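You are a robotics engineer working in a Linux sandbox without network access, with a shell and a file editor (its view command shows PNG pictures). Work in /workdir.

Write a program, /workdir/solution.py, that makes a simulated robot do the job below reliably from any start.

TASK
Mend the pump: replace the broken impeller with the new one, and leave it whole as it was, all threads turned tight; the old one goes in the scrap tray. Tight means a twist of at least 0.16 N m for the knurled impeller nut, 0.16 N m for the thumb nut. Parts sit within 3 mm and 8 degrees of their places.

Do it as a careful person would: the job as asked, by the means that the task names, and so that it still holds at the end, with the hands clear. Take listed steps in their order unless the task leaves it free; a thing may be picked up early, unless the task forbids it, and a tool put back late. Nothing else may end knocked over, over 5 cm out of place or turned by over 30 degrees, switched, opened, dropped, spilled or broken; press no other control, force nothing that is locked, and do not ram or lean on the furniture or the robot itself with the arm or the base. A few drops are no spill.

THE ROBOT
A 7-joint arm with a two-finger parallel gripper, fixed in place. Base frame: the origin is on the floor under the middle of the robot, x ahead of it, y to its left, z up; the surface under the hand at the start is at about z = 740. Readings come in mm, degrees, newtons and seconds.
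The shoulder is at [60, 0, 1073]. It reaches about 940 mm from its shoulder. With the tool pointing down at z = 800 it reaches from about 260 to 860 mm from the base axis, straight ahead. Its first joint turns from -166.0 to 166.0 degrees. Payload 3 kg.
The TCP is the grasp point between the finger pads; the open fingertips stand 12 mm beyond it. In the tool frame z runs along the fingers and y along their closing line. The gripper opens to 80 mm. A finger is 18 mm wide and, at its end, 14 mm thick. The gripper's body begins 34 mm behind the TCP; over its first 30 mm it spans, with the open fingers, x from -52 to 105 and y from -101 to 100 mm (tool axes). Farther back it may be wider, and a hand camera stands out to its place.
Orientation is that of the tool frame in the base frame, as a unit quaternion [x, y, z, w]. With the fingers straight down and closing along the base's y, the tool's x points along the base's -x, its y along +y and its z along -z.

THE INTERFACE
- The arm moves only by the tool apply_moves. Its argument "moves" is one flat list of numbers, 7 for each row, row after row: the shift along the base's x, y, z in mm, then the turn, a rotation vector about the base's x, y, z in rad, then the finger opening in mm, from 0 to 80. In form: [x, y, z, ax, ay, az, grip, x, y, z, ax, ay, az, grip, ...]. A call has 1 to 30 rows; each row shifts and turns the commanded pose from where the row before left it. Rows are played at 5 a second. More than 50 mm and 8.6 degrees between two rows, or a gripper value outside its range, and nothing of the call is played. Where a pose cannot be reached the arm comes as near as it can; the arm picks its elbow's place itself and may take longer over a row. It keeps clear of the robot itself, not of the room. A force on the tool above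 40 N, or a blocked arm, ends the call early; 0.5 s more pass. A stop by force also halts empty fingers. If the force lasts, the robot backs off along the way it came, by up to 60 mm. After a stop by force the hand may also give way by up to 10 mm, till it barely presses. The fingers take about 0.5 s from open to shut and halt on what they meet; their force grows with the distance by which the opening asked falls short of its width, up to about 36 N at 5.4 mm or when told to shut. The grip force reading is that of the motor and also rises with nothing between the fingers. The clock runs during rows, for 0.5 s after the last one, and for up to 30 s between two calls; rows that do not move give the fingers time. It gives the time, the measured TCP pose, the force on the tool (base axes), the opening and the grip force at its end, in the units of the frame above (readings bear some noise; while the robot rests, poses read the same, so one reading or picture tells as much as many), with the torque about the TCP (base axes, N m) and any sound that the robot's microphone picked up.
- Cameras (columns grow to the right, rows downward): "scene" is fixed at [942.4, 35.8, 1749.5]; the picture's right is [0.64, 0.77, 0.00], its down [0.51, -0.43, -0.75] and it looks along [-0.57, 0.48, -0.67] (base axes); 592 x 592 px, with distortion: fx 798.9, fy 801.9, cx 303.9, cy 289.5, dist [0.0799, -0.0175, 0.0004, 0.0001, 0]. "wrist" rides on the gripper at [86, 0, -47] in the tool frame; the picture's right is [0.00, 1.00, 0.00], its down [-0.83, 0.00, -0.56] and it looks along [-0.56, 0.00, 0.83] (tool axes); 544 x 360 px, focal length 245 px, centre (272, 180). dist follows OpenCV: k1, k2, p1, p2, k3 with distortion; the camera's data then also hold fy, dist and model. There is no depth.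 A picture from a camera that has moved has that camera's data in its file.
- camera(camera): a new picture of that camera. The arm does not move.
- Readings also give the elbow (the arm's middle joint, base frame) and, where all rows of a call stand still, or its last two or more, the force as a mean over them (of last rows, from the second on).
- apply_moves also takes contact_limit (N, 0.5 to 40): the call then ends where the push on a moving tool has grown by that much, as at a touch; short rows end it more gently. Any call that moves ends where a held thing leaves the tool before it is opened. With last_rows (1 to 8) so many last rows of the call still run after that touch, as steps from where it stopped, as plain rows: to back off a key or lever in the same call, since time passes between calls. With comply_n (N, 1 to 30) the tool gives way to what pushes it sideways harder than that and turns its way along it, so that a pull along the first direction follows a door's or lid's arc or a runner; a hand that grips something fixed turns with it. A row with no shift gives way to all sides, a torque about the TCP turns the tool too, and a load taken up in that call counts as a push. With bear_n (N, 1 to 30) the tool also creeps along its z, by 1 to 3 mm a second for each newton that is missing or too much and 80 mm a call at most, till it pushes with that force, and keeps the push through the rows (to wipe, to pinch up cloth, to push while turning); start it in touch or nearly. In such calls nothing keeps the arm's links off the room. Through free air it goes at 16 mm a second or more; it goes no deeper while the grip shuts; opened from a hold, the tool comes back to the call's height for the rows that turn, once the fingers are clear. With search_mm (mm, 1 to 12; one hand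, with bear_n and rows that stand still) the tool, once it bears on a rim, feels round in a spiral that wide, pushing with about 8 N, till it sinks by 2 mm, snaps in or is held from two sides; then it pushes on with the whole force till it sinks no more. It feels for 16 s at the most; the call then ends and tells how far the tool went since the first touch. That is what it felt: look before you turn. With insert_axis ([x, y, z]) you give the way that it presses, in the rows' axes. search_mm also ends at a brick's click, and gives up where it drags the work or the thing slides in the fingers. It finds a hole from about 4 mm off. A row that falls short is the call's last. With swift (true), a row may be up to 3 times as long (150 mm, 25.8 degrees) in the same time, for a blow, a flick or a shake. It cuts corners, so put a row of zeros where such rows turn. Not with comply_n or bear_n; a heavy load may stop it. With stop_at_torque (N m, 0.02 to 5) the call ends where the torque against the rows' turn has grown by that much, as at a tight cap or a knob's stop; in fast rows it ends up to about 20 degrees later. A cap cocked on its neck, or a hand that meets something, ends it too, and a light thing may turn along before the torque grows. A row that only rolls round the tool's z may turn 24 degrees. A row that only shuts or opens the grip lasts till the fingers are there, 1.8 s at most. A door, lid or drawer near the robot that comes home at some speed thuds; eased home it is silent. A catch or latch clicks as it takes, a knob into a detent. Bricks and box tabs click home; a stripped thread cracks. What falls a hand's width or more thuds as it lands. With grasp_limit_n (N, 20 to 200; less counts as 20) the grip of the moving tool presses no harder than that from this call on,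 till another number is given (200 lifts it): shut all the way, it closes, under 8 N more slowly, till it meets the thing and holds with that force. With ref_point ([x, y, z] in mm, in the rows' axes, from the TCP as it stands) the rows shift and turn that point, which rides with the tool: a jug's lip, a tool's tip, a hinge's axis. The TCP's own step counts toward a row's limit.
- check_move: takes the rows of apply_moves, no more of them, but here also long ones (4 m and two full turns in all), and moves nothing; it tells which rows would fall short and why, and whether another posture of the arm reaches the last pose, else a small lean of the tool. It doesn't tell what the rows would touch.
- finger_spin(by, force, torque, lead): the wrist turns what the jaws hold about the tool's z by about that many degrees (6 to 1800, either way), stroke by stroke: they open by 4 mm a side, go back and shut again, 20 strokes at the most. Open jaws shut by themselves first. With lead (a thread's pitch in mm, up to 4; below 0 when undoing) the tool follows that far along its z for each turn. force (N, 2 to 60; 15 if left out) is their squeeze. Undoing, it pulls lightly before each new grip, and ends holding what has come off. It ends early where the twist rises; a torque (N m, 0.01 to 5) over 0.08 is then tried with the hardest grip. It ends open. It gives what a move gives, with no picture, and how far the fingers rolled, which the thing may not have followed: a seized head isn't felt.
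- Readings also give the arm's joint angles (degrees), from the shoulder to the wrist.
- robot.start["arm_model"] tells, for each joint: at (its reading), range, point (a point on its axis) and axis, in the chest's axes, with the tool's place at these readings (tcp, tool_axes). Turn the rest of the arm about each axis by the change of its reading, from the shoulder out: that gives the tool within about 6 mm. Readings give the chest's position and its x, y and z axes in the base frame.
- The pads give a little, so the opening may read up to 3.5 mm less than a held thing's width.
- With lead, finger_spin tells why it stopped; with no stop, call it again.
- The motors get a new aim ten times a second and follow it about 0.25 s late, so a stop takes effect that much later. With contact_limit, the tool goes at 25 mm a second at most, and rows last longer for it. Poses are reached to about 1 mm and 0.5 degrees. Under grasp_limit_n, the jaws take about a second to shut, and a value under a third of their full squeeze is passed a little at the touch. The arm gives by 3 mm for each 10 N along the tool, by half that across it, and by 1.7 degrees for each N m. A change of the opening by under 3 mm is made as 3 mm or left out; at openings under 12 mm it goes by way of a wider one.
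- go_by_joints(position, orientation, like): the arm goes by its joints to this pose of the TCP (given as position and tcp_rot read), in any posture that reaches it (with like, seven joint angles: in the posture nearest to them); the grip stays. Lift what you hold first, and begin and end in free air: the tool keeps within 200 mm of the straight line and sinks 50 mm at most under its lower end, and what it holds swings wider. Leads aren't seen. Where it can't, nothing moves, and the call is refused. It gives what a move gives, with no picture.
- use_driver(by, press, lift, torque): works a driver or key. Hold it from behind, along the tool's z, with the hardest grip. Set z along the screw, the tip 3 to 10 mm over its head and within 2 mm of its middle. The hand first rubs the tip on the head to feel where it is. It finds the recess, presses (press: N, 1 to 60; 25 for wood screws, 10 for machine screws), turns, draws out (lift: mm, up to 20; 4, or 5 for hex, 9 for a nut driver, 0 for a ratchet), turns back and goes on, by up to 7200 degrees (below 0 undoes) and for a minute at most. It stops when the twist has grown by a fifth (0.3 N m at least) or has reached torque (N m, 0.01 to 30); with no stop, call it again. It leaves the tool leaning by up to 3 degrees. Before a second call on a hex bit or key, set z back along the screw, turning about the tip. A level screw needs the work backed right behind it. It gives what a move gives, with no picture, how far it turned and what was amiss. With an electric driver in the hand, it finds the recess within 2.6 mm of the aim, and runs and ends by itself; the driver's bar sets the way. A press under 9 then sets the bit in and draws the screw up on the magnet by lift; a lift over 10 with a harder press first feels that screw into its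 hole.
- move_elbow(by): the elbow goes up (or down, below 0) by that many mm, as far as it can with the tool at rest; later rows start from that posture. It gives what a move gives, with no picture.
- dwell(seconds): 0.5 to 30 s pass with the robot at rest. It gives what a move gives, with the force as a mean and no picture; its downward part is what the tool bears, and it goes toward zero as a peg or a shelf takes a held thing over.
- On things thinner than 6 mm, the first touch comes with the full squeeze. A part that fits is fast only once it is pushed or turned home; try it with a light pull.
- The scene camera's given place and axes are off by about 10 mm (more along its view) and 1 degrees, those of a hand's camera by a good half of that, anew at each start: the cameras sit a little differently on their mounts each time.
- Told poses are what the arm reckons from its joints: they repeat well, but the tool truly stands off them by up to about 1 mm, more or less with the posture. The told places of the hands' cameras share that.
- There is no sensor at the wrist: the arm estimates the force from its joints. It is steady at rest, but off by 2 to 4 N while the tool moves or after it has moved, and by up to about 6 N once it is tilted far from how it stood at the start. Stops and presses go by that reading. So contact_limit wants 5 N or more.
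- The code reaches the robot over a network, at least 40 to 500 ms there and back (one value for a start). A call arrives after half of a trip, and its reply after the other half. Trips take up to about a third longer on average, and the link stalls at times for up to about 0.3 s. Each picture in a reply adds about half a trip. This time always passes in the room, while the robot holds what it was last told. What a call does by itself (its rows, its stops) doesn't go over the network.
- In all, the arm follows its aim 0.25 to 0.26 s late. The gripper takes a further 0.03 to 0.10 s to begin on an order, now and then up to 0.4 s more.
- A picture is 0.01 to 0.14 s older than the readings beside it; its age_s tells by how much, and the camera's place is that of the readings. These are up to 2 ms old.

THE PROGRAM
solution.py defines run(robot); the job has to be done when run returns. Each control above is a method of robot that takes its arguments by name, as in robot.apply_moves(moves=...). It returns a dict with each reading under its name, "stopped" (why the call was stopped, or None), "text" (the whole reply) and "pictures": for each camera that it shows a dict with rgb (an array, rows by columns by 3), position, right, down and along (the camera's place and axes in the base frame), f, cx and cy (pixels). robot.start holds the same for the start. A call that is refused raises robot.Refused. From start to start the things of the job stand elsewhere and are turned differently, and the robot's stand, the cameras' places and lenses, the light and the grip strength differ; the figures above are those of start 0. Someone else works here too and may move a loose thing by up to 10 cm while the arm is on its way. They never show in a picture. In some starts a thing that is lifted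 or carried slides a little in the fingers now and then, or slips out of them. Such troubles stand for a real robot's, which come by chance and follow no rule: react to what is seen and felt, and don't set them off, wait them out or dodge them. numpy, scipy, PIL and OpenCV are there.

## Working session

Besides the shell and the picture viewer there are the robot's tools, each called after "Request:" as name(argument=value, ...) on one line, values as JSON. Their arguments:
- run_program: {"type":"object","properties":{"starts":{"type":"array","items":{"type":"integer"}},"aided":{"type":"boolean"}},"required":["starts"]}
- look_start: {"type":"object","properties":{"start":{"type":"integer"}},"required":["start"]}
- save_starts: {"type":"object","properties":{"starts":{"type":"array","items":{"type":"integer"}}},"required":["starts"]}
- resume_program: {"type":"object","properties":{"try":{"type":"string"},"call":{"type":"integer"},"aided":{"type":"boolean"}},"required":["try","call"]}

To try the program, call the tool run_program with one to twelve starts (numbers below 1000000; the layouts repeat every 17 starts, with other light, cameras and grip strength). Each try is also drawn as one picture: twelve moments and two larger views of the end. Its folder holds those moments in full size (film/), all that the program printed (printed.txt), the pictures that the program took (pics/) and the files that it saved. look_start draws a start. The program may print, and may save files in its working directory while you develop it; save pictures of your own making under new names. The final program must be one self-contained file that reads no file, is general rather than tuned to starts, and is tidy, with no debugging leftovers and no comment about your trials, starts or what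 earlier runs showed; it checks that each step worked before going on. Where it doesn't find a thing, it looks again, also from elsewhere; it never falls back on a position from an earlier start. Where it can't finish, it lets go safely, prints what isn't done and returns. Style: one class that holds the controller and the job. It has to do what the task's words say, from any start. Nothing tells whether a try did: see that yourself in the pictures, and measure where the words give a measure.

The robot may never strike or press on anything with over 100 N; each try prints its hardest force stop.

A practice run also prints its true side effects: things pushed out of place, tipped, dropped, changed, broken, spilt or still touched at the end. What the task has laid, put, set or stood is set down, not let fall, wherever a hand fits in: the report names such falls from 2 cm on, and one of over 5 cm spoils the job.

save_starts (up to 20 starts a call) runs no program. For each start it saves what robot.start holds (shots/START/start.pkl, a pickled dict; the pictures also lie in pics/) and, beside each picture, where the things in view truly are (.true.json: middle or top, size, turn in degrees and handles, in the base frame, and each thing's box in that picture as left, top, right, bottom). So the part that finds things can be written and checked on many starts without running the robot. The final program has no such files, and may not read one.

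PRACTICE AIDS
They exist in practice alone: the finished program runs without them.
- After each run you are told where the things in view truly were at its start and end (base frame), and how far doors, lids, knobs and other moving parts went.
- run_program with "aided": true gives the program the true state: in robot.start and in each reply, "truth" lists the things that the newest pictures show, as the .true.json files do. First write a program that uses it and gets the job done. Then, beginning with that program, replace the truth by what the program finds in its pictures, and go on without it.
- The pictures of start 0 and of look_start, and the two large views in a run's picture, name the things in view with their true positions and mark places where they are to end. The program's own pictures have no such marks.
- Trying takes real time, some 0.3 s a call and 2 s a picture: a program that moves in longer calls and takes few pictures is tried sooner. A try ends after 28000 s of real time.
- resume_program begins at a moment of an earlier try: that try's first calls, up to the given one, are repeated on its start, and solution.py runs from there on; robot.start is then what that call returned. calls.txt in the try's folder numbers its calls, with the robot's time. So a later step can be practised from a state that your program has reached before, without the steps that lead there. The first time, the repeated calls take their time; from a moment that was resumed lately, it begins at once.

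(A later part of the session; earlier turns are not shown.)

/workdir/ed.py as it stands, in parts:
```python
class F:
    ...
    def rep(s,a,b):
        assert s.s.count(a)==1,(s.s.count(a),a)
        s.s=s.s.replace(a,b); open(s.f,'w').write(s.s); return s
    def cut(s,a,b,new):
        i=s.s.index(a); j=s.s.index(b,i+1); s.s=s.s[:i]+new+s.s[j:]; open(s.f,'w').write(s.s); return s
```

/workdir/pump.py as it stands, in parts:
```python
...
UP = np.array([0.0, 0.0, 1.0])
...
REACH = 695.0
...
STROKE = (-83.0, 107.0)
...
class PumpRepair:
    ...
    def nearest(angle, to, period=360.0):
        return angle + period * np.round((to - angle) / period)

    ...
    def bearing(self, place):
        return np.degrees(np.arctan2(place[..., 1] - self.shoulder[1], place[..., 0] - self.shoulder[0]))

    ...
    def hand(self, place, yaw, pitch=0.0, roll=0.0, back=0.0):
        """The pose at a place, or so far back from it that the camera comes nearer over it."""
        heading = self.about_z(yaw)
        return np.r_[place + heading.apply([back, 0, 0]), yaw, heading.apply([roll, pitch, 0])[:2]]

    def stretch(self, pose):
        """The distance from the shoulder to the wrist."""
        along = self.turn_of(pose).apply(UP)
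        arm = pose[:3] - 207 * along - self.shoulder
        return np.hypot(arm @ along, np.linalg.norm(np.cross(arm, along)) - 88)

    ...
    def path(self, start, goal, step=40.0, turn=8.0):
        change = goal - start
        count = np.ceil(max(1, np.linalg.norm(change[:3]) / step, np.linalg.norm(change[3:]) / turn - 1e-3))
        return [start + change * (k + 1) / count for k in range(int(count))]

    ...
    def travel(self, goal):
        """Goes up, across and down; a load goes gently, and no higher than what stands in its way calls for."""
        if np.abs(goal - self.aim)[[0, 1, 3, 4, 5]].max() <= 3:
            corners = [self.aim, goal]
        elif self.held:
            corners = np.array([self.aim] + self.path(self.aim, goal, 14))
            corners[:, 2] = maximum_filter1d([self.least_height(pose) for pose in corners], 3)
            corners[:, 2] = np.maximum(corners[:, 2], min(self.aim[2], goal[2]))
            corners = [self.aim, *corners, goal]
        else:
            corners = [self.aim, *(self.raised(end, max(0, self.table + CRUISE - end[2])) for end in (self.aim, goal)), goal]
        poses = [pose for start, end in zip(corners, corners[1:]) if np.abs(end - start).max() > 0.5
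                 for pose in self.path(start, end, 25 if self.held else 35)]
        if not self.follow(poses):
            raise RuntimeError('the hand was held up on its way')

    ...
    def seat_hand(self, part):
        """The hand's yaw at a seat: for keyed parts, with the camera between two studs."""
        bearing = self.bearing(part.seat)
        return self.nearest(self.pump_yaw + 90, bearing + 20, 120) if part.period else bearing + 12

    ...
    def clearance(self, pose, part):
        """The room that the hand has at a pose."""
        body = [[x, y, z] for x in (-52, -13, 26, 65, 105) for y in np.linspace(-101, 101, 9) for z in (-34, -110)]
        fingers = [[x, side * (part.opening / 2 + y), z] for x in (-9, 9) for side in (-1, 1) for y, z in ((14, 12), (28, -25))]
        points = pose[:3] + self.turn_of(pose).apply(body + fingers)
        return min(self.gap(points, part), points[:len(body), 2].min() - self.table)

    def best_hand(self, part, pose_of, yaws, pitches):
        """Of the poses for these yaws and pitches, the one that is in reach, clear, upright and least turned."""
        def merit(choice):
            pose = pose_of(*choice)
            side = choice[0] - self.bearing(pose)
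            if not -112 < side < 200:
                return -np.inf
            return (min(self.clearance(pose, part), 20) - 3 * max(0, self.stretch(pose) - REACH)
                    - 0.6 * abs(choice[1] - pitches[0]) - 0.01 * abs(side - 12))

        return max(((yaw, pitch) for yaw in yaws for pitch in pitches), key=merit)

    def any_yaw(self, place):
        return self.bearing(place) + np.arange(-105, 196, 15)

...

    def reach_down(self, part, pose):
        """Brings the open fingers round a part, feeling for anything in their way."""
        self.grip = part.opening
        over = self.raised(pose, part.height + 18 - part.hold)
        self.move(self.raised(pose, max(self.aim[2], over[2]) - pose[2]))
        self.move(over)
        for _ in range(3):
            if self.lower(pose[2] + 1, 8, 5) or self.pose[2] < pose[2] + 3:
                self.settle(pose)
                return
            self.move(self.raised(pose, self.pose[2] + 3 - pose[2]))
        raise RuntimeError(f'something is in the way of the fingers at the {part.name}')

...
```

```bash
cd /workdir && sed -n 780,1110p pump.py
```

```text
        return pose

    def pick(self, part):
        """Takes up a loose part, after a fresh look at it."""
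        self.grip = part.opening
        for _ in range(5):
            expected = part.place
            pitch, pose = self.plan_grip(part)
            self.travel(self.viewpoint(part, pose))
            view = self.look()
            if not (self.sight(view, part, expected, 10) or self.sight(view, part, expected, 120)):
                self.locate(part)
                continue
            pitch, exact = self.plan_grip(part)
            if self.apart(part.place, expected) < 12 and np.abs(exact - pose)[3:].max() < 12:
                self.reach_down(part, exact)
                self.grasp(part, pitch)
                self.check_grip()
                return
        raise RuntimeError(f'the {part.name} does not stay in one place')

    def set_down(self, place):
        """Lowers the held part till it is felt to stand, and lets go; gives the pose from which to look at it."""
        part = self.held
        level = float(np.clip(part.pitch, -21, 35))
        yaw, pitch = self.best_hand(part, partial(self.carrying, place), self.any_yaw(place),
                                    [level, *(pitch for pitch in (-8, 8, -14, 14, -20, 20, 27) if part is self.old)])
        pose = self.carrying(place, yaw, pitch)
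        self.travel(self.raised(pose, LOW))
        self.check_grip()
        pose = self.carrying(place, yaw, pitch if part is self.old else float(np.clip(part.pitch, -21, 35)))
        self.move(self.raised(pose, self.aim[2] - pose[2]))
        for _ in range(4):
            before = self.pose[2]
            if self.lower(pose[2] - 8, 6, 2.5) or self.pose[2] < pose[2] + 3 or self.pose[2] > before - 1:
                break
        if self.pose[2] > pose[2] + 9:
            self.move(self.raised(pose, LOW))
            raise RuntimeError(f'something lies where the {part.name} was to go')
        part.place, part.yaw = place, self.pose[3] + part.twist
        self.jaws(part.opening)
        self.move(self.raised(self.aim, 75), 25)
        self.move(self.viewpoint(part, pose))

    def park(self):
        part = self.held
        if part.spot is None:
            self.choose_spot(part)
        try:
            self.set_down(part.spot)
        except RuntimeError:
            if self.held:
                self.free[self.apart(self.cells, part.spot) < part.radius] = False
                part.spot = None
            raise
        if not self.sight(self.look(), part, part.place, 25):
            self.locate(part)

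    def scrap(self):
        """Sets the broken impeller down in the tray, and checks that it lies there."""
        old, tray = self.old, self.tray
        for _ in range(4):
            expected = tray.place
            self.travel(self.within_reach(self.hand(tray.place + 160 * UP, self.bearing(tray.place) + 90, back=5)))
            if not self.sight(self.look(), tray, expected, 130):
                self.locate(tray)
            if self.apart(tray.place, expected) < 40:
                break
        nearer = np.clip(self.apart(tray.place, self.shoulder) - 765, 0, 10)
        self.set_down(tray.place - self.about_z(self.bearing(tray.place)).apply([nearer, 0, -TRAY_FLOOR]))
        if not self.in_tray(self.look()) and not any(self.in_tray(self.overview(tray.place, side, 170)) for side in (0, 90)):
            raise RuntimeError('the broken impeller is not seen in the tray')

    def in_tray(self, view):
        if not self.sight(view, self.tray, self.tray.place, 130):
            return False
        floor = self.tray.place + TRAY_FLOOR * UP
        share = self.sample(self.mask(view, 'red'), self.project(view, floor + 6 * UP + self.circle(12, 0))).mean()
        return share < 0.2

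    # ---- Threads

    def stroke_pose(self, part, end, rise):
        return self.hand(part.seat + (part.hold + rise) * UP, self.bearing(part.seat) + STROKE[end])

    def swing_back(self, part, pose):
        """Opens the fingers and turns the hand back for the next stroke."""
        level = self.hand(self.aim[:3], self.aim[3])
        self.play([self.aim, level] + self.path(level, pose, turn=23.9), part.opening)
        self.raise_elbow()

    def unscrew(self, part):
        """Undoes a nut stroke by stroke, till it follows a light pull."""
        rise, advance = part.rise, part.lead * (STROKE[1] - STROKE[0]) / 360
        self.reach_down(part, self.stroke_pose(part, 0, rise))
        for _ in range(22):
            rise = min(rise + advance, 7.0)
            end = self.stroke_pose(part, 1, rise)
            pull = [self.raised(end, 4.5)] if rise > 3.5 else []
            whole = self.play([self.aim] + self.path(self.aim, end, turn=23.9) + pull, 0)
            if abs(self.width - part.width) > 4:
                raise RuntimeError(f'the {part.name} is not between the fingers')
            if whole and pull and self.pose[2] > end[2] + 2.4 and self.force[2] > -6:
                part.place = self.pose[:3] - part.hold * UP
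                self.hold(part)
                self.check_grip()
                self.move(self.raised(self.aim, 12), 4)
                return
            if whole and pull:
                self.play([end])
            self.swing_back(part, self.stroke_pose(part, 0, rise))
        part.untouched = False
        raise RuntimeError(f'the {part.name} does not come off')

    def tighten(self, part, rise):
        """One stroke down to a height over the seat. On a tight nut the pads slip, at a torque well over the one asked."""
        self.swing_back(part, self.stroke_pose(part, 1, rise))
        whole = self.play([self.aim] + self.path(self.aim, self.stroke_pose(part, 0, rise), turn=23.9), 0)
        if abs(self.width - part.width) > 4:
            raise RuntimeError(f'the {part.name} is not between the fingers')
        return whole

    def run_down(self, part):
        """Turns a nut as often as its height calls for, and twice more, since its thread may catch late."""
        rise, advance = max(part.rise, 0), part.lead * (STROKE[1] - STROKE[0]) / 360
        for _ in range(30):
            if rise > -2 * part.lead and self.tighten(part, max(rise - advance / 2, 0)):
                rise -= advance

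    def torque_down(self, part):
        """Goes on till the nut is felt to take the torque, and gives it one more stroke."""
        for _ in range(8):
            self.swing_back(part, self.stroke_pose(part, 1, 0))
            reply = self.robot.finger_spin(by=120, force=60, torque=TIGHT)
            self.read(reply)
            if self.tighten(part, 0) and 'torque' in (reply['stopped'] or ''):
                self.jaws(part.opening)
                return
        raise RuntimeError(f'the {part.name} does not get tight')

    # ---- Push fits

    def pull_impeller(self):
        """Works the broken impeller up its shaft, twisting it to and fro, with a new grip after each pull."""
        part = self.old
        pose = self.hand(self.knurled.seat + (part.level - self.knurled.level + part.hold) * UP, self.seat_hand(part))
        self.grip = part.opening
        self.travel(self.raised(pose, 45))
        for _ in range(12):
            self.move(self.raised(pose, self.aim[2] - pose[2]))
            for _ in range(3):
                before = self.pose[2]
                if self.lower(pose[2] - 3, 6, 2) or self.pose[2] < pose[2] + 1 or self.pose[2] > before - 1:
                    break
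            start = self.raised(pose, self.pose[2] + 0.6 - pose[2])
            self.move(start)
            self.jaws(0)
            self.play([start + [0, 0, 5 + 0.4 * k, 4 * (-1) ** k, 0, 0] for k in range(29)] + [self.raised(start, 17)])
            for _ in range(2):
                if self.force[2] > -9 and abs(self.width - part.width) < 3:
                    self.glide(self.raised(self.aim, 8), 3)
            if self.force[2] > -9 and abs(self.width - part.width) < 3:
                part.place = self.pose[:3] - (part.hold + 3) * UP
                self.hold(part)
                self.check_grip()
                return
            self.play([self.raised(self.aim, min(0, self.force[2]) / 2.5)])
            self.jaws(part.opening)
            self.move(self.raised(pose, self.pose[2] + 2 - pose[2]))
        raise RuntimeError('the broken impeller does not come off')

    def press_home(self):
        """Pushes the new impeller down, with the fingertips on its hub at either side of the shaft."""
        part = self.new
        pose = self.hand(part.seat + (part.height + 12) * UP, self.aim[3])
        over = self.raised(pose, max(part.rise + 8, part.tip - part.level - part.height + 4))
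        self.move(over)
        self.jaws(14)
        self.settle(over)
        self.lower(pose[2], 6, 2)
        self.play([self.aim] * 15, bear_n=28)
        self.move(over, 10)
        self.grip = part.opening

    def slip_on(self, part):
        """Brings the held part over its studs or shaft and lowers it on by feel."""
        def over_seat():
            if not part.period:
                return self.carrying(part.seat, self.bearing(part.seat) + STROKE[1])
            return self.carrying(part.seat, self.nearest(self.pump_yaw - part.twist, self.seat_hand(part), part.period))

        hover = part.tip - part.level + 4
        self.travel(self.raised(over_seat(), hover + 8))
        for x, y, turn in ((0, 0, 0), (0, 0, 0), (1, 0, 0), (-1, 0, 0), (0, 1, 1), (0, -1, -1), (2, 0, 2), (-2, 0, -2)):
            self.check_grip()
            if abs(part.pitch) > 5 or part.slide > 7:
                return False
            turn *= 4 if part is self.new else 0.5
            pose = over_seat() + [*self.about_z(self.aim[3]).apply([0.9 * x, 0.9 * y, 0]), turn, 0, 0]
            self.settle(self.raised(pose, hover))
            if self.sink(part, pose):
                part.rise = self.pose[2] - pose[2]
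                part.place = part.seat + part.rise * UP
                self.jaws(part.opening)
                return True
            self.move(self.raised(pose, hover), 4)
        return False

    def sink(self, part, pose):
        """Lowers a part whose holes are over the tips; tells whether they went in."""
        tips = pose[2] + part.tip - part.level
        self.lower(tips - 9 if part.period else pose[2] + 3, 5.5, 1.2)
        if self.pose[2] > tips - 3:
            return False
        if part is self.new:
            for _ in range(2):
                self.lower(pose[2] + 13, 9, 2)
            return self.pose[2] < pose[2] + 23.5
        for _ in range(5 if part.period else 0):
            if self.lower(pose[2] - 6, 8, 2.5) or self.pose[2] < pose[2] + 1.5:
                break
        return not part.period or self.pose[2] < pose[2] + 12

    # ---- The job

    def take_off(self, part):
        if not self.held:
            if part.untouched and part.spot is not None:
                self.check_spot(part)
            self.grip = part.opening
            if not self.on_seat(part):
                self.locate(part)
                if part is not self.old:
                    return
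                self.pick(part)
            elif part.lead:
                self.unscrew(part)
            elif part is self.old:
                self.pull_impeller()
            else:
                self.reach_down(part, self.hand(part.place + part.hold * UP, self.seat_hand(part)))
                self.grasp(part)
                self.check_grip()
                self.move(self.raised(self.aim, part.tip - part.level + 4), 6)
        if part is self.old:
            self.scrap()
        else:
            self.park()

    def put_on(self, part):
        seated = not self.held and self.apart(part.place, self.pump) < PUMP_RADIUS and self.on_seat(part)
        if not seated:
            if not self.held:
                self.pick(part)
            if not self.slip_on(part):
                part.spot = None
                self.park()
                raise RuntimeError(f'the {part.name} needs a new grip')
        if part.lead:
            if seated:
                self.reach_down(part, self.stroke_pose(part, 1, max(part.rise, 0)))
            self.run_down(part)
            self.torque_down(part)
        elif part is self.new:
            self.press_home()
        if not self.on_seat(part) or part.rise > 2:
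            raise RuntimeError(f'the {part.name} is not seen on its seat')
        part.spot = None

    def retighten(self, part):
        """Goes over a thumb nut again, as it eases while its neighbours draw the cage down."""
        self.grip = part.opening
        self.travel(self.stroke_pose(part, 1, 30))
        self.reach_down(part, self.stroke_pose(part, 1, 0))
        self.torque_down(part)

    def attempt(self, step):
        """Runs a step till its own checks pass; gives what stood in the way if they never do."""
        trouble = None
        for _ in range(10):
            try:
                if trouble:
                    self.get_clear()
                step()
                return None
            except (RuntimeError, self.robot.Refused) as error:
                trouble = error
        return trouble

    def get_clear(self):
        if not self.held:
            self.read(self.robot.dwell(seconds=1.0))
            self.jaws(max(self.grip, self.width + 10, 34) if self.width < 60 else 80)
            self.rise()

    def withdraw(self):
        """Sets down what is still held, and takes the hand up and away from the work."""
        if self.held:
            self.park()
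        self.get_clear()
        self.move(self.within_reach(self.raised(self.aim, max(0, self.table + 280 - self.aim[2]))))

    def steps(self):
        layers = [*self.nuts, self.cage, self.plate, self.knurled]
        return [('survey the bench', self.survey),
                *((f'take off the {part.name}', partial(self.take_off, part)) for part in [*layers, self.old]),
                *((f'fit the {part.name}', partial(self.put_on, part)) for part in [self.new, *reversed(layers)]),
                *((f'retighten the {part.name}', partial(self.retighten, part)) for part in reversed(self.nuts))]

    def work(self):
        steps = self.steps()
        while steps:
            trouble = self.attempt(steps[0][1])
            if trouble:
                print(f'Stopped: {trouble}. Not done: ' + '; '.join(title for title, _ in steps) + '.')
                break
            steps.pop(0)
        if self.attempt(self.withdraw):
            print('Not done: taking the hand clear.')
        elif not steps:
            print('The pump is mended, and the broken impeller lies in the scrap tray.')


def run(robot):
    PumpRepair(robot).work()
```

```bash
cd /workdir && cat dev.py && cat mk.sh && cat x1.py && cat drop.py && cat sh.sh && cat lv.py
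```

```text
# ======================= development harness =======================
import pickle, traceback, time, json
STOP_AFTER = None
NAMES = ('apply_moves', 'camera', 'finger_spin', 'go_by_joints', 'move_elbow', 'dwell')
class Dev(PumpRepair):
    def __init__(self, robot):
        self.f = open('log.txt', 'w'); self.depth = 0; self.n = 0; self.truth = []; self.calls = 0
        self.raw = robot
        super().__init__(Record(start=robot.start, Refused=robot.Refused, **{n: partial(self.call, n) for n in NAMES}))
    def log(self, *a):
        print('  ' * self.depth + ' '.join(self.fmt(x) for x in a), file=self.f, flush=True)
    def fmt(self, x):
        if isinstance(x, Record): return getattr(x, 'name', 'view%s' % getattr(x, 'n', ''))
        if isinstance(x, np.ndarray): return str(np.round(x.astype(float), 1).tolist()) if x.size < 12 else 'arr'
        if isinstance(x, (float, np.floating)): return '%.2f' % x
        if isinstance(x, (tuple, list)): return '(' + ' '.join(self.fmt(y) for y in x[:8]) + ')'
        return 'fn' if callable(x) else str(x)
    def call(self, name, **kw):
        self.calls += 1
        r = getattr(self.raw, name)(**kw)
        if name == 'camera':
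            self.truth = r.get('truth') or []; self.pic = r['pictures'][kw['camera']]
        else:
            m = np.array(kw.pop('moves', [0] * 7)).reshape(-1, 7)
            extra = ' | '.join(l for l in r['text'].split('chest axes')[1].split('\n')[1:] if 'stops so far' not in l)[:200] if '\n' in r['text'].split('chest axes')[1] else ''
            self.log('#%d' % self.calls, r['time_s'], name if name != 'apply_moves' else '%dr %s a%.0f g%.0f' % (len(m), np.round(m[:, :3].sum(0), 1).tolist(), np.degrees(m[:, 5].sum()), m[-1, 6]),
                     kw if name != 'go_by_joints' and kw else '', '->', r['position'], 'F', r['force'], 'Tz', r['ft_torque'][2], 'w', r['gripper_width'], 'gf', r['grasp_force'], 'j3', r['joint angles'][2], extra)
            if 'heard' in extra and 'thud' not in extra: print(r['time_s'], extra[:60])
        return r
    def look(self):
        v = super().look(); self.n += 1; v.n = self.n
        pic = dict(self.pic); pic['rgb'] = cv2.imencode('.png', np.asarray(pic['rgb'], np.uint8)[..., ::-1], [cv2.IMWRITE_PNG_COMPRESSION, 3])[1]
        h = self.held
        pickle.dump(dict(pic=pic, truth=self.truth, width=self.width, mount=self.mount, lens=vars(self.lens), tint=self.tint, table=self.table, pump=self.pump, pump_yaw=self.pump_yaw, pose=self.pose,
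                         held=h and dict(name=h.name, state=np.r_[h.offset, h.pitch, h.twist], first=h.first_look)), open('L%03d.pkl' % self.n, 'wb'))
        self.log('#%d LOOK' % self.calls, self.n, self.pose); return v
    def true(self, part, place):
        key = {'impeller nut': 'knurled', 'scrap tray': 'scrap tray'}.get(part.name, part.name.rstrip(' 123'))
        ts = [t for t in self.truth if key in t['name'] and 'centre' in t]
        if not ts or place is None: return 'truth -'
        t = min(ts, key=lambda t: np.linalg.norm(np.array(t['centre']) - place))
        c = np.array(t['centre']) - [0, 0, part.height / 2]
        return 'truth %s yaw %s tilt %s err %s' % (c.tolist(), t['yaw'], t.get('tilt'), np.round(place - c, 1).tolist())
    def search(self, view, part, around, radius, allowed=None):
        t = time.time(); r = super().search(view, part, around, radius, allowed)
        if self.wall is not None: self.log('search', part, view, 'R', radius, r, self.true(part, r[0]), 't', time.time() - t)
        return r
    def fit(self, *a):
        r = super().fit(*a); self.lastfit = r; return r
    def on_seat(self, part):
        s = part.seat.copy(); r = super().on_seat(part); self.log('seat', part, r, self.lastfit, 'd', part.place - s, self.true(part, part.place)); return r
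    def check_grip(self):
        p = self.held; self.fits = []; super().check_grip()
        place = self.pose[:3] + self.turn_of(self.pose).apply(p.offset)
        self.log('grip', p, 'state', np.r_[p.offset, p.pitch, p.twist], 'slide', p.slide, 'first', p.first_look, 'fits', self.fits[:1], max(self.fits, key=lambda f: f[1]) if len(self.fits) > 1 else '', self.true(p, place))
        if p.slide: print('%.0f slid' % self.reply['time_s'], p.name, self.fmt(np.r_[p.offset, p.pitch]))
    def in_hand(self, view, state):
        r = super().in_hand(view, state); self.fits.append(r); return r
    def calibrate(self, views, radius):
        super().calibrate(views, radius); self.log('calib', self.mount, self.pump, self.pump_yaw, self.true(self.cage, self.pump + 70 * UP))
    def attempt(self, step):
        def wrapped():
            try: step()
            except Exception as e:
                self.log('TROUBLE', repr(e)); print('%.0f' % self.reply['time_s'], 'TROUBLE', str(e)[:90])
                if not isinstance(e, (RuntimeError, self.robot.Refused)): traceback.print_exc(file=self.f); traceback.print_exc()
                elif self.truth:
                    self.call('camera', camera='scene'); self.log('scene truth', json.dumps([(t['name'], t.get('centre'), t.get('tilt')) for t in self.truth]))
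                raise
        r = super().attempt(wrapped)
        self.k = getattr(self, 'k', 0) + 1
        skip = ('robot', 'raw', 'f', 'pic', 'reply', 'cells')
        pickle.dump({k: v for k, v in vars(self).items() if k not in skip}, open('state%02d.pkl' % self.k, 'wb'))
        self.log('STEP', self.k, 'call', self.calls, 'time', self.reply['time_s'], r, [(p, p.spot) for p in self.things if p.spot is not None] if self.k == 1 else '')
        return r
    def steps(self):
        return super().steps()[getattr(self, 'skip', 0):STOP_AFTER]
def _trace(name):
    base = getattr(Dev, name)
    def f(self, *a, **k):
        self.log('>' + name, *a); self.depth += 1
        try: return base(self, *a, **k)
        finally: self.depth -= 1
    setattr(Dev, name, f)
for _n in 'take_off put_on pick park scrap locate unscrew run_down retighten torque_down pull_impeller press_home slip_on sink reach_down set_down check_spot settle'.split():
    if hasattr(Dev, _n): _trace(_n)
STATES = []
START = None
def resumed(robot):
    import base64, zlib
    load = lambda s: pickle.loads(zlib.decompress(base64.b64decode(s)))
    st = min(map(load, STATES), key=lambda s: np.linalg.norm(s['pose'][:3] - robot.start['position']))
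    d = Dev(Record(start=load(START), Refused=robot.Refused, **{n: getattr(robot, n) for n in NAMES}))
    held = st.pop('held'); d.held = None
    for a, b in zip(d.things, st.pop('things')):
        for k, v in vars(b).items():
            if k in ('place', 'yaw', 'spot', 'seat', 'rise', 'untouched'): setattr(a, k, v)
    for k in ('nuts', 'cage', 'plate', 'knurled', 'old', 'new', 'tray', 'lastfit', 'fits'): st.pop(k, None)
    vars(d).update(st); d.skip = d.k; d.depth = 0
    d.read(d.robot.dwell(seconds=0.5))
    return d
def main(d): d.work()
def run(robot):
    d = resumed(robot) if STATES else Dev(robot)
    main(d); print('t', d.reply['time_s'], 'pics', d.n, 'calls', d.calls)
#!/bin/bash
# usage: mk.sh ['extra python'] [run:step ...]
cd /workdir; cat pump.py dev.py > solution.py; echo "$1" >> solution.py; shift
python3 -m pyflakes solution.py 2>/dev/null | grep -v redefinition
python3 - "$@" <<'P'
import sys,base64,zlib,re
if sys.argv[1:]:
    enc=lambda f: repr(base64.b64encode(zlib.compress(open(f,'rb').read())).decode())
    with open('solution.py','a') as o:
        o.write('START = '+enc('shots/0/start.pkl')+'\n')
        for a in sys.argv[1:]:
            run,k=a.split(':'); o.write('STATES.append('+enc(f'runs/{run}/state{int(k):02d}.pkl')+')\n')
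            print(run,re.search(f'STEP {k} call \\d+',open(f'runs/{run}/log.txt').read()).group())
P
python3 -c "import solution"
def main(d):
    place = d.cage.spot.copy(); b = d.bearing(place); d.grip = 30
    print(place, b)
    for yaw, pitches in ((b + 180, (0, 30, 45, 55, 65, 75, 85)), (b, (-20, -30, -40, -55))):
        d.travel(d.hand(place + 150 * UP, yaw))
        for p in pitches:
            goal = d.hand(place + 110 * UP, yaw, p)
            if p == 85:
                row = [*(goal - d.aim)[:3], *(d.turn_of(goal) * d.turn_of(d.aim).inv()).as_rotvec(), 30]
                r = d.raw.check_move(moves=[float(v) for v in row]); print({k: v for k, v in r.items() if k != 'pictures'})
                r = d.raw.check_move(moves=[float(v) for v in row] + [0, 600, 0, 0, 0, 0, 30]); print({k: v for k, v in r.items() if k != 'pictures'})
            ok = d.glide(goal); d.play([d.aim])
            if not ok: print(p, 'short'); continue
            for _ in range(3):
                before = d.pose[2]
                if d.lower(d.table + 4, 8, 3) or d.pose[2] > before - 1: break
            print(p, 'h %.1f' % (d.pose[2] - d.table), np.round(d.pose[3:]), d.force, d.reply['joint angles'])
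            if p in (65, -40): d.robot.camera(camera='scene'); cv2.imwrite('s%d.png' % p, np.asarray(d.pic['rgb'], np.uint8)[..., ::-1])
            d.move(d.raised(d.aim, d.table + 110 - d.aim[2]))
        d.move(d.hand(place + 150 * UP, yaw))
RNG = None
def drop_follow(self, poses, **options):
    part = self.held
    want = getattr(self, 'drops', {}).get(part.name) if part else None
    if want and not options and len(poses) > 4:
        rs = np.array([self.apart(p, self.pump) for p in poses])
        cross = np.flatnonzero(np.diff(np.sign(rs - want[0])))
        if len(cross):
            want = want.pop(0); k = cross[0] + 1
            if not self.drops[part.name]: del self.drops[part.name]
            if k > 24: PumpRepair.follow(self, poses[:k - 24]); poses = poses[k - 24:]; k = 24
            rows, last = [], self.aim
            for j, pose in enumerate(poses[:k + 2]):
                rows += [*(pose - last)[:3], *(self.turn_of(pose) * self.turn_of(last).inv()).as_rotvec(), 0 if j <= k else part.width + 14]; last = pose
            reply = self.robot.apply_moves(moves=[float(v) for v in rows]); self.grip = part.width + 14
            reply = self.robot.dwell(seconds=1.5)
            self.dropped = (part, rs[k], self.pose[2])
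            try: self.read(dict(reply, gripper_width=0.0))
            finally: self.width = reply['gripper_width']
    return PumpRepair.follow(self, poses, **options)
Dev.follow = drop_follow
def fallen_truth(d, part, truths):
    key = {'impeller nut': 'knurled'}.get(part.name, part.name.rstrip(' 123'))
    ts = [t for t in truths if key in t['name'] and t.get('centre')]
    known = [o.place for o in d.nuts if o is not part] if 'thumb' in key else []
    ts = [t for t in ts if all(d.apart(t['centre'], p) > 5 for p in known)]
    return ts[0] if ts else None
#!/bin/bash
# sh.sh run from-pattern nlines [skip matches]
awk -v p="$2" -v n="$3" -v k="${4:-1}" '$0~p{c++} c>=k&&m<n{print; m++}' runs/$1/log.txt | sed 's/^ *//; s/the force on the tool changed.*/CONTACT/; s/the torque grew.*/TORQUE/; s/; the commanded pose.*//; s/\([0-9]\.[0-9]\)0\b/\1/g; s/ gf [0-9.]* j3 [-0-9.]*//; s/{.contact_limit.: /cl/' | cut -c1-${W:-170}
import pickle,sys,cv2,numpy as np
from pump import *
def load(run,n):
    d=pickle.load(open(f'runs/{run}/L{int(n):03d}.pkl','rb')); d['pic']['rgb']=cv2.imdecode(d['pic']['rgb'],1)[...,::-1].copy(); return d
_S=pickle.load(open('shots/0/start.pkl','rb'))
def restore(run,n,state=None):
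    d=load(run,n); r=Record(start=_S,Refused=KeyError,camera=lambda camera:{'pictures':{'wrist':d['pic']}}); P=PumpRepair(r)
    if state:
        st=pickle.load(open(f'runs/{run}/state{state:02d}.pkl','rb')); P.free,P.wall=st['free'],st['wall']
        for a,b in zip(P.things,st['things']):
            for k in ('place','yaw','spot','seat','rise','untouched'): setattr(a,k,getattr(b,k))
    for k in ('width','mount','tint','table','pump','pump_yaw','pose'): setattr(P,k,d[k])
    P.lens=Record(**d['lens']); v=P.look(); v.rgb=d['pic']['rgb']; return P,v,d
def tile(ims,n,out='v/a.png'):
    h=max(i.shape[0] for i in ims);w=max(i.shape[1] for i in ims)
    L=[np.pad(i,((0,h-i.shape[0]),(0,w-i.shape[1]),(0,0))) for i in ims]
    while len(L)%n: L.append(np.zeros_like(L[0]))
    cv2.imwrite(out,np.vstack([np.hstack(L[i:i+n]) for i in range(0,len(L),n)]))
if __name__=='__main__':
    ims=[]
    for a in sys.argv[3:]:
        run,ns=a.split(':')
        for n in ns.split(','):
            P,v,d=restore(run,n); im=v.rgb[...,::-1].copy(); cs,_=cv2.findContours((v.sight>0).astype(np.uint8),cv2.RETR_LIST,cv2.CHAIN_APPROX_SIMPLE); cv2.drawContours(im,cs,-1,(255,0,255),1)
            im=cv2.resize(im,None,fx=float(sys.argv[2]),fy=float(sys.argv[2]),interpolation=cv2.INTER_CUBIC); cv2.putText(im,f'{run} {n}',(5,16),0,.5,(0,255,255),1); ims.append(im)
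    tile(ims,int(sys.argv[1]))
```

```bash
cd /workdir && cat ed.py && python3 - <<'E'
from ed import F
f=F('pump.py')
f.rep("""            corners = np.array([self.aim] + self.path(self.aim, goal, 14))
""","""            corners = np.array([self.aim] + self.path(self.aim, goal, 24))
""")
f.cut("    def best_hand(self, part, pose_of, yaws, pitches):","    def reach_down(",'''    def best_hand(self, part, pose_of, liked, step, pitches):
        """Of the yaws in steps from the liked one, and of the pitches, the pair that is in reach, clear and least turned."""
        def merit(choice):
            pose = pose_of(*choice)
            if not -112 < choice[0] - self.bearing(pose) < 200:
                return -np.inf
            return (min(self.clearance(pose, part), 20) - 3 * max(0, self.stretch(pose) - REACH)
                    - 0.6 * abs(choice[1] - pitches[0]) - 0.01 * abs(choice[0] - liked))

        return max(((yaw, pitch) for yaw in liked + np.arange(-720, 721, step) for pitch in pitches), key=merit)

    def plan_grip(self, part):
        """Pitch and pose for gripping a loose part: if it can be, so that the part goes straight onto the pump."""
        def pose_of(yaw, pitch):
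            return self.hand(part.place + (part.hold + 0.14 * abs(pitch)) * UP, yaw, pitch)

        liked = self.bearing(part.seat) + STROKE[1] if part.lead else self.seat_hand(part)
        for step in (360, 60) if part.period else ():
            yaw, _ = self.best_hand(part, pose_of, self.nearest(liked + part.yaw - self.pump_yaw, liked, step), step, [0])
            pose = pose_of(yaw, 0)
            if -112 < yaw - self.bearing(pose) < 200 and self.clearance(pose, part) > 6 and self.stretch(pose) < REACH:
                return 0, pose
        yaw, pitch = self.best_hand(part, pose_of, liked, 15, [0, -8, 8, -15, 15, -21, 22, 30])
        return pitch, pose_of(yaw, pitch)

''')
f.rep("""partial(self.carrying, place), self.any_yaw(place),
""","""partial(self.carrying, place), self.aim[3], 15,
""")
E
grep -n "any_yaw" pump.py; ./mk.sh
```

```text
class F:
    def __init__(s,f='pump.py'): s.f=f; s.s=open(f).read()
    def rep(s,a,b):
        assert s.s.count(a)==1,(s.s.count(a),a)
        s.s=s.s.replace(a,b); open(s.f,'w').write(s.s); return s
    def cut(s,a,b,new):
        i=s.s.index(a); j=s.s.index(b,i+1); s.s=s.s[:i]+new+s.s[j:]; open(s.f,'w').write(s.s); return s
```

Request:
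run_program(starts=[0,1,2,3,4,5,7,8,9,12,13,14], aided=true)

```text
start 0: the program ran to its end; ended at 1279 s after 618 calls; force stops 0; side effects: none; picture: runs/037_start0/film.png
truly, at the start (base frame, mm): new impeller middle [315.0, 517.0, 753.0], turned 45.0 degrees; suction plate middle [200.0, 665.0, 815.0], turned 0.0 degrees; strainer cage middle [200.0, 665.0, 831.0], turned 0.0 degrees; thumb nut middle [200.0, 719.0, 845.0], turned 0.0 degrees; thumb nut middle [153.0, 638.0, 845.0], turned 0.0 degrees; thumb nut middle [247.0, 638.0, 845.0], turned 0.0 degrees; scrap top [395.0, 687.0, 744.0], turned -63.0 degrees
truly, at the end (base frame, mm): suction plate middle [201.0, 666.0, 815.0], turned 0.0 degrees; strainer cage middle [200.0, 664.0, 831.0], turned 0.0 degrees; thumb nut middle [200.0, 719.0, 845.0], turned 61.0 degrees; thumb nut middle [153.0, 638.0, 845.0], turned 123.0 degrees; thumb nut middle [247.0, 638.0, 845.0], turned 122.0 degrees; broken impeller middle [395.0, 688.0, 757.0], turned 64.0 degrees; scrap top [395.0, 687.0, 744.0], turned -63.0 degrees; scrap tray middle [395.0, 687.0, 755.0], turned -63.0 degrees; leaflet middle [288.0, 994.0, 873.0], turned -8.0 degrees
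378 slid suction plate [0.1, 0.0, 23.3, -0.0]
The pump is mended, and the broken impeller lies in the scrap tray.
t 1278.7 pics 74 calls 618

start 1: the program ran to its end; ended at 1294 s after 652 calls; force stops 0; side effects: none; picture: runs/037_start1/film.png
truly, at the start (base frame, mm): new impeller middle [336.0, 539.0, 753.0], turned -78.0 degrees; suction plate middle [0.0, 615.0, 815.0], turned 0.0 degrees; strainer cage middle [0.0, 615.0, 831.0], turned 0.0 degrees; thumb nut middle [0.0, 669.0, 845.0], turned 0.0 degrees; thumb nut middle [-47.0, 588.0, 845.0], turned 0.0 degrees; thumb nut middle [47.0, 588.0, 845.0], turned 0.0 degrees; scrap top [186.0, 565.0, 744.0], turned -19.0 degrees; scrap tray middle [186.0, 565.0, 755.0], turned -19.0 degrees
truly, at the end (base frame, mm): suction plate middle [-1.0, 615.0, 815.0], turned 0.0 degrees; strainer cage middle [0.0, 615.0, 831.0], turned 0.0 degrees; thumb nut middle [0.0, 669.0, 845.0], turned 109.0 degrees; thumb nut middle [-47.0, 588.0, 845.0], turned 113.0 degrees; thumb nut middle [47.0, 588.0, 845.0], turned 106.0 degrees; broken impeller middle [205.0, 558.0, 757.0], turned 78.0 degrees; scrap top [186.0, 565.0, 744.0], turned -19.0 degrees; leaflet middle [103.0, 870.0, 873.0], turned 8.0 degrees; scrap tray middle [186.0, 565.0, 755.0], turned -19.0 degrees
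370 TROUBLE the suction plate slipped out of the fingers
542 slid broken impeller [0.7, 0.0, 27.9, -1.4]
800 slid thumb nut 3 [-0.8, -0.0, 17.3, 0.0]
The pump is mended, and the broken impeller lies in the scrap tray.
t 1293.5 pics 77 calls 652

start 2: the program ran to its end; ended at 1373 s after 630 calls; force stops 0; side effects: none; picture: runs/037_start2/film.png
truly, at the start (base frame, mm): new impeller middle [182.0, 569.0, 753.0], turned 136.0 degrees; suction plate middle [50.0, 715.0, 815.0], turned 0.0 degrees; strainer cage middle [50.0, 715.0, 831.0], turned 0.0 degrees; thumb nut middle [50.0, 769.0, 845.0], turned 0.0 degrees; thumb nut middle [3.0, 688.0, 845.0], turned 0.0 degrees; thumb nut middle [97.0, 688.0, 845.0], turned 0.0 degrees; scrap top [254.0, 759.0, 744.0], turned -177.0 degrees
truly, at the end (base frame, mm): suction plate middle [51.0, 715.0, 815.0], turned 0.0 degrees; strainer cage middle [49.0, 715.0, 831.0], turned 0.0 degrees; thumb nut middle [50.0, 769.0, 845.0], turned 111.0 degrees; thumb nut middle [3.0, 688.0, 845.0], turned 112.0 degrees; thumb nut middle [97.0, 688.0, 845.0], turned 110.0 degrees; broken impeller middle [253.0, 750.0, 757.0], turned 76.0 degrees; scrap top [254.0, 759.0, 744.0], turned -177.0 degrees; leaflet middle [142.0, 1004.0, 873.0], turned 12.0 degrees; scrap tray middle [254.0, 759.0, 755.0], turned -177.0 degrees
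577 slid broken impeller [0.5, 0.0, 23.9, 2.6]
The pump is mended, and the broken impeller lies in the scrap tray.
t 1372.6 pics 74 calls 630

start 3: the program ran to its end; ended at 1280 s after 618 calls; force stops 0; side effects: none; picture: runs/037_start3/film.png
truly, at the start (base frame, mm): new impeller middle [393.0, 600.0, 753.0], turned 91.0 degrees; suction plate middle [200.0, 715.0, 815.0], turned 0.0 degrees; strainer cage middle [200.0, 715.0, 831.0], turned 0.0 degrees; thumb nut middle [200.0, 769.0, 845.0], turned 0.0 degrees; thumb nut middle [153.0, 688.0, 845.0], turned 0.0 degrees; thumb nut middle [247.0, 688.0, 845.0], turned 0.0 degrees; scrap top [396.0, 786.0, 744.0], turned -29.0 degrees
truly, at the end (base frame, mm): suction plate middle [200.0, 716.0, 815.0], turned 0.0 degrees; strainer cage middle [201.0, 715.0, 831.0], turned 0.0 degrees; thumb nut middle [200.0, 769.0, 845.0], turned 106.0 degrees; thumb nut middle [153.0, 688.0, 845.0], turned 105.0 degrees; thumb nut middle [247.0, 688.0, 845.0], turned 107.0 degrees; broken impeller middle [386.0, 770.0, 757.0], turned 142.0 degrees; scrap top [396.0, 786.0, 744.0], turned -29.0 degrees; scrap tray middle [396.0, 786.0, 755.0], turned -29.0 degrees; leaflet middle [335.0, 1036.0, 873.0], turned 1.0 degrees
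533 slid broken impeller [1.0, 0.0, 28.4, 1.6]
768 TROUBLE the strainer cage slipped out of the fingers
The pump is mended, and the broken impeller lies in the scrap tray.
t 1280.2 pics 77 calls 618

start 4: the program ran to its end; ended at 1261 s after 633 calls; force stops 1, the hardest at 40 N; side effects: none; picture: runs/037_start4/film.png
truly, at the start (base frame, mm): new impeller middle [317.0, 569.0, 753.0], turned 128.0 degrees; suction plate middle [150.0, 665.0, 815.0], turned 0.0 degrees; strainer cage middle [150.0, 665.0, 831.0], turned 0.0 degrees; thumb nut middle [150.0, 719.0, 845.0], turned 0.0 degrees; thumb nut middle [103.0, 638.0, 845.0], turned 0.0 degrees; thumb nut middle [197.0, 638.0, 845.0], turned 0.0 degrees; scrap top [384.0, 739.0, 744.0], turned -4.0 degrees
truly, at the end (base frame, mm): suction plate middle [150.0, 666.0, 815.0], turned 0.0 degrees; strainer cage middle [150.0, 664.0, 831.0], turned 0.0 degrees; thumb nut middle [150.0, 719.0, 845.0], turned 113.0 degrees; thumb nut middle [103.0, 638.0, 845.0], turned 49.0 degrees; thumb nut middle [197.0, 638.0, 845.0], turned 111.0 degrees; broken impeller middle [377.0, 728.0, 757.0], turned 21.0 degrees; scrap top [384.0, 738.0, 744.0], turned -4.0 degrees; leaflet middle [248.0, 922.0, 873.0], turned -1.0 degrees; scrap tray middle [384.0, 738.0, 755.0], turned -4.0 degrees
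517 slid broken impeller [0.4, 0.0, 27.9, -0.6]
The pump is mended, and the broken impeller lies in the scrap tray.
t 1260.6 pics 73 calls 633

start 5: the program ran to its end; ended at 1518 s after 654 calls; force stops 0; side effects: none; picture: runs/037_start5/film.png
truly, at the start (base frame, mm): new impeller middle [264.0, 509.0, 753.0], turned 27.0 degrees; suction plate middle [100.0, 615.0, 815.0], turned 0.0 degrees; strainer cage middle [100.0, 615.0, 831.0], turned 0.0 degrees; thumb nut middle [100.0, 669.0, 845.0], turned 0.0 degrees; thumb nut middle [53.0, 588.0, 845.0], turned 0.0 degrees; thumb nut middle [147.0, 588.0, 845.0], turned 0.0 degrees; scrap top [295.0, 667.0, 744.0], turned 25.0 degrees
truly, at the end (base frame, mm): suction plate middle [100.0, 615.0, 815.0], turned 0.0 degrees; strainer cage middle [101.0, 615.0, 831.0], turned 0.0 degrees; thumb nut middle [100.0, 669.0, 845.0], turned 148.0 degrees; thumb nut middle [53.0, 588.0, 845.0], turned 110.0 degrees; thumb nut middle [147.0, 588.0, 845.0], turned 108.0 degrees; broken impeller middle [296.0, 667.0, 757.0], turned 71.0 degrees; scrap top [295.0, 667.0, 744.0], turned 25.0 degrees; leaflet middle [15.0, 922.0, 873.0], turned 12.0 degrees; scrap tray middle [295.0, 667.0, 755.0], turned 25.0 degrees
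160 TROUBLE the thumb nut 1 slipped out of the fingers
411 TROUBLE the strainer cage slipped out of the fingers
451 slid suction plate [-0.3, 0.0, 24.2, -0.3]
905 slid strainer cage [0.1, 0.0, 44.0, 0.1]
1259 TROUBLE the thumb nut 1 needs a new grip
1284 slid thumb nut 1 [-0.9, -0.0, 15.9, 0.0]
The pump is mended, and the broken impeller lies in the scrap tray.
t 1517.6 pics 79 calls 654

start 7: the program ran to its end; ended at 1293 s after 624 calls; force stops 0; side effects: none; picture: runs/037_start7/film.png
truly, at the start (base frame, mm): new impeller middle [244.0, 584.0, 753.0], turned 44.0 degrees; suction plate middle [150.0, 715.0, 815.0], turned 0.0 degrees; strainer cage middle [150.0, 715.0, 831.0], turned 0.0 degrees; thumb nut middle [150.0, 769.0, 845.0], turned 0.0 degrees; thumb nut middle [103.0, 688.0, 845.0], turned 0.0 degrees; thumb nut middle [197.0, 688.0, 845.0], turned 0.0 degrees; scrap top [352.0, 743.0, 744.0], turned -21.0 degrees
truly, at the end (base frame, mm): suction plate middle [150.0, 716.0, 815.0], turned 0.0 degrees; strainer cage middle [149.0, 714.0, 831.0], turned 0.0 degrees; thumb nut middle [150.0, 769.0, 845.0], turned 113.0 degrees; thumb nut middle [103.0, 688.0, 845.0], turned 102.0 degrees; thumb nut middle [197.0, 688.0, 845.0], turned 110.0 degrees; broken impeller middle [350.0, 732.0, 757.0], turned 39.0 degrees; scrap top [352.0, 743.0, 744.0], turned -21.0 degrees; leaflet middle [198.0, 1029.0, 873.0], turned 4.0 degrees; scrap tray middle [352.0, 743.0, 755.0], turned -21.0 degrees
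543 slid broken impeller [-1.2, 0.0, 28.8, -0.2]
The pump is mended, and the broken impeller lies in the scrap tray.
t 1293.3 pics 74 calls 624

start 8: the program ran to its end; ended at 1235 s after 628 calls; force stops 0; side effects: none; picture: runs/037_start8/film.png
truly, at the start (base frame, mm): new impeller middle [257.0, 452.0, 753.0], turned 115.0 degrees; suction plate middle [50.0, 615.0, 815.0], turned 0.0 degrees; strainer cage middle [50.0, 615.0, 831.0], turned 0.0 degrees; thumb nut middle [50.0, 669.0, 845.0], turned 0.0 degrees; thumb nut middle [3.0, 588.0, 845.0], turned 0.0 degrees; thumb nut middle [97.0, 588.0, 845.0], turned 0.0 degrees; scrap top [245.0, 662.0, 744.0], turned -105.0 degrees; scrap tray middle [245.0, 662.0, 755.0], turned -105.0 degrees
truly, at the end (base frame, mm): suction plate middle [49.0, 615.0, 815.0], turned 0.0 degrees; strainer cage middle [50.0, 614.0, 831.0], turned 0.0 degrees; thumb nut middle [50.0, 669.0, 845.0], turned 62.0 degrees; thumb nut middle [3.0, 588.0, 845.0], turned 113.0 degrees; thumb nut middle [97.0, 588.0, 845.0], turned 59.0 degrees; broken impeller middle [241.0, 663.0, 757.0], turned 74.0 degrees; scrap top [245.0, 662.0, 744.0], turned -105.0 degrees; scrap tray middle [245.0, 662.0, 755.0], turned -105.0 degrees; leaflet middle [164.0, 933.0, 873.0], turned -8.0 degrees
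The pump is mended, and the broken impeller lies in the scrap tray.
t 1235.2 pics 74 calls 628

start 9: the program ran to its end; ended at 1253 s after 644 calls; force stops 2, the hardest at 40 N; side effects: none; picture: runs/037_start9/film.png
truly, at the start (base frame, mm): new impeller middle [411.0, 507.0, 753.0], turned 38.0 degrees; suction plate middle [470.0, 329.0, 815.0], turned -45.0 degrees; strainer cage middle [470.0, 329.0, 831.0], turned -45.0 degrees; thumb nut middle [508.0, 367.0, 845.0], turned -45.0 degrees; thumb nut middle [418.0, 343.0, 845.0], turned -45.0 degrees; thumb nut middle [484.0, 277.0, 845.0], turned -45.0 degrees; scrap top [695.0, 106.0, 744.0], turned 20.0 degrees
truly, at the end (base frame, mm): suction plate middle [470.0, 330.0, 815.0], turned -45.0 degrees; strainer cage middle [471.0, 328.0, 831.0], turned -45.0 degrees; thumb nut middle [508.0, 367.0, 845.0], turned 66.0 degrees; thumb nut middle [418.0, 343.0, 845.0], turned 61.0 degrees; thumb nut middle [484.0, 277.0, 845.0], turned -31.0 degrees; broken impeller middle [699.0, 107.0, 757.0], turned -80.0 degrees; scrap top [695.0, 106.0, 744.0], turned 20.0 degrees; leaflet middle [715.0, 468.0, 873.0], turned -53.0 degrees; scrap tray middle [695.0, 106.0, 755.0], turned 20.0 degrees
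511 slid broken impeller [1.2, 0.0, 27.7, 0.3]
533 TROUBLE the new impeller slipped out of the fingers
777 TROUBLE the thumb nut 3 needs a new grip
The pump is mended, and the broken impeller lies in the scrap tray.
t 1253.0 pics 82 calls 644

start 12: the program ran to its end; ended at 1326 s after 664 calls; force stops 2, the hardest at 40 N; side effects: none; picture: runs/037_start12/film.png
truly, at the start (base frame, mm): new impeller middle [113.0, 442.0, 753.0], turned -173.0 degrees; suction plate middle [150.0, 565.0, 815.0], turned 0.0 degrees; strainer cage middle [150.0, 565.0, 831.0], turned 0.0 degrees; thumb nut middle [150.0, 619.0, 845.0], turned 0.0 degrees; thumb nut middle [103.0, 538.0, 845.0], turned 0.0 degrees; thumb nut middle [197.0, 538.0, 845.0], turned 0.0 degrees; scrap top [386.0, 628.0, 744.0], turned -28.0 degrees
truly, at the end (base frame, mm): suction plate middle [150.0, 565.0, 815.0], turned 1.0 degrees; strainer cage middle [150.0, 564.0, 831.0], turned 0.0 degrees; thumb nut middle [150.0, 619.0, 845.0], turned 59.0 degrees; thumb nut middle [103.0, 538.0, 845.0], turned 75.0 degrees; thumb nut middle [197.0, 538.0, 845.0], turned 110.0 degrees; broken impeller middle [383.0, 629.0, 757.0], turned 62.0 degrees; scrap top [386.0, 628.0, 744.0], turned -28.0 degrees; leaflet middle [64.0, 818.0, 873.0], turned 2.0 degrees; scrap tray middle [386.0, 628.0, 755.0], turned -28.0 degrees
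123 TROUBLE the thumb nut 1 slipped out of the fingers
377 slid suction plate [-0.4, 0.0, 25.5, -0.3]
565 TROUBLE the new impeller needs a new grip
1088 TROUBLE the thumb nut 1 needs a new grip
The pump is mended, and the broken impeller lies in the scrap tray.
t 1325.7 pics 83 calls 664

start 13: the program ran to its end; ended at 1418 s after 728 calls; force stops 0; side effects: none; picture: runs/037_start13/film.png
truly, at the start (base frame, mm): new impeller middle [389.0, 564.0, 753.0], turned -130.0 degrees; suction plate middle [200.0, 665.0, 815.0], turned 0.0 degrees; strainer cage middle [200.0, 665.0, 831.0], turned 0.0 degrees; thumb nut middle [200.0, 719.0, 845.0], turned 0.0 degrees; thumb nut middle [153.0, 638.0, 845.0], turned 0.0 degrees; thumb nut middle [247.0, 638.0, 845.0], turned 0.0 degrees; scrap top [397.0, 768.0, 744.0], turned -15.0 degrees
truly, at the end (base frame, mm): suction plate middle [200.0, 665.0, 815.0], turned 0.0 degrees; strainer cage middle [201.0, 664.0, 831.0], turned 0.0 degrees; thumb nut middle [200.0, 719.0, 845.0], turned 27.0 degrees; thumb nut middle [153.0, 638.0, 845.0], turned 95.0 degrees; thumb nut middle [247.0, 638.0, 845.0], turned 85.0 degrees; broken impeller middle [391.0, 756.0, 757.0], turned 157.0 degrees; scrap top [397.0, 768.0, 744.0], turned -15.0 degrees; leaflet middle [97.0, 968.0, 873.0], turned -2.0 degrees; scrap tray middle [397.0, 768.0, 755.0], turned -15.0 degrees
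481 TROUBLE the impeller nut slipped out of the fingers
536 slid broken impeller [1.0, 0.0, 24.6, 0.4]
564 TROUBLE the new impeller slipped out of the fingers
803 slid strainer cage [-0.4, -0.0, 47.2, 0.6]
810 slid strainer cage [-0.4, -0.0, 47.2, 0.6]
815 slid strainer cage [-0.4, -0.0, 47.2, 0.6]
823 slid strainer cage [-0.4, -0.0, 47.2, 0.6]
828 slid strainer cage [-0.4, -0.0, 47.2, 0.6]
835 slid strainer cage [-0.4, -0.0, 47.2, 0.6]
844 slid strainer cage [-0.4, -0.0, 47.2, 0.6]
852 slid strainer cage [-0.4, -0.0, 47.2, 0.6]
862 TROUBLE the strainer cage needs a new grip
The pump is mended, and the broken impeller lies in the scrap tray.
t 1417.9 pics 91 calls 728

start 14: the program ran to its end; ended at 1303 s after 730 calls; force stops 0; side effects: none; picture: runs/037_start14/film.png
truly, at the start (base frame, mm): new impeller middle [361.0, 593.0, 753.0], turned -104.0 degrees; suction plate middle [200.0, 715.0, 815.0], turned 0.0 degrees; strainer cage middle [200.0, 715.0, 831.0], turned 0.0 degrees; thumb nut middle [200.0, 769.0, 845.0], turned 0.0 degrees; thumb nut middle [153.0, 688.0, 845.0], turned 0.0 degrees; thumb nut middle [247.0, 688.0, 845.0], turned 0.0 degrees; scrap top [401.0, 781.0, 744.0], turned 21.0 degrees
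truly, at the end (base frame, mm): suction plate middle [201.0, 715.0, 815.0], turned 0.0 degrees; strainer cage middle [200.0, 714.0, 831.0], turned 0.0 degrees; thumb nut middle [75.0, 585.0, 747.0], turned 21.0 degrees; thumb nut middle [140.0, 555.0, 747.0], turned 32.0 degrees; thumb nut middle [247.0, 688.0, 845.0], turned 109.0 degrees; broken impeller middle [396.0, 763.0, 757.0], turned -9.0 degrees; scrap top [401.0, 781.0, 744.0], turned 21.0 degrees
907 TROUBLE the thumb nut 3 is not seen on its seat
949 TROUBLE the thumb nut 3 is not in sight
1022 TROUBLE the thumb nut 3 is not in sight
1062 TROUBLE the thumb nut 3 is not in sight
1101 TROUBLE the thumb nut 3 is not in sight
1141 TROUBLE the thumb nut 3 is not in sight
1181 TROUBLE the thumb nut 3 is not in sight
1220 TROUBLE the thumb nut 3 is not in sight
1260 TROUBLE the thumb nut 3 is not in sight
1300 TROUBLE the thumb nut 3 is not in sight
Stopped: the thumb nut 3 is not in sight. Not done: fit the thumb nut 3; fit the thumb nut 2; fit the thumb nut 1; retighten the thumb nut 3; retighten the thumb nut 2; retighten the thumb nut 1.
t 1303.0 pics 159 calls 730
```

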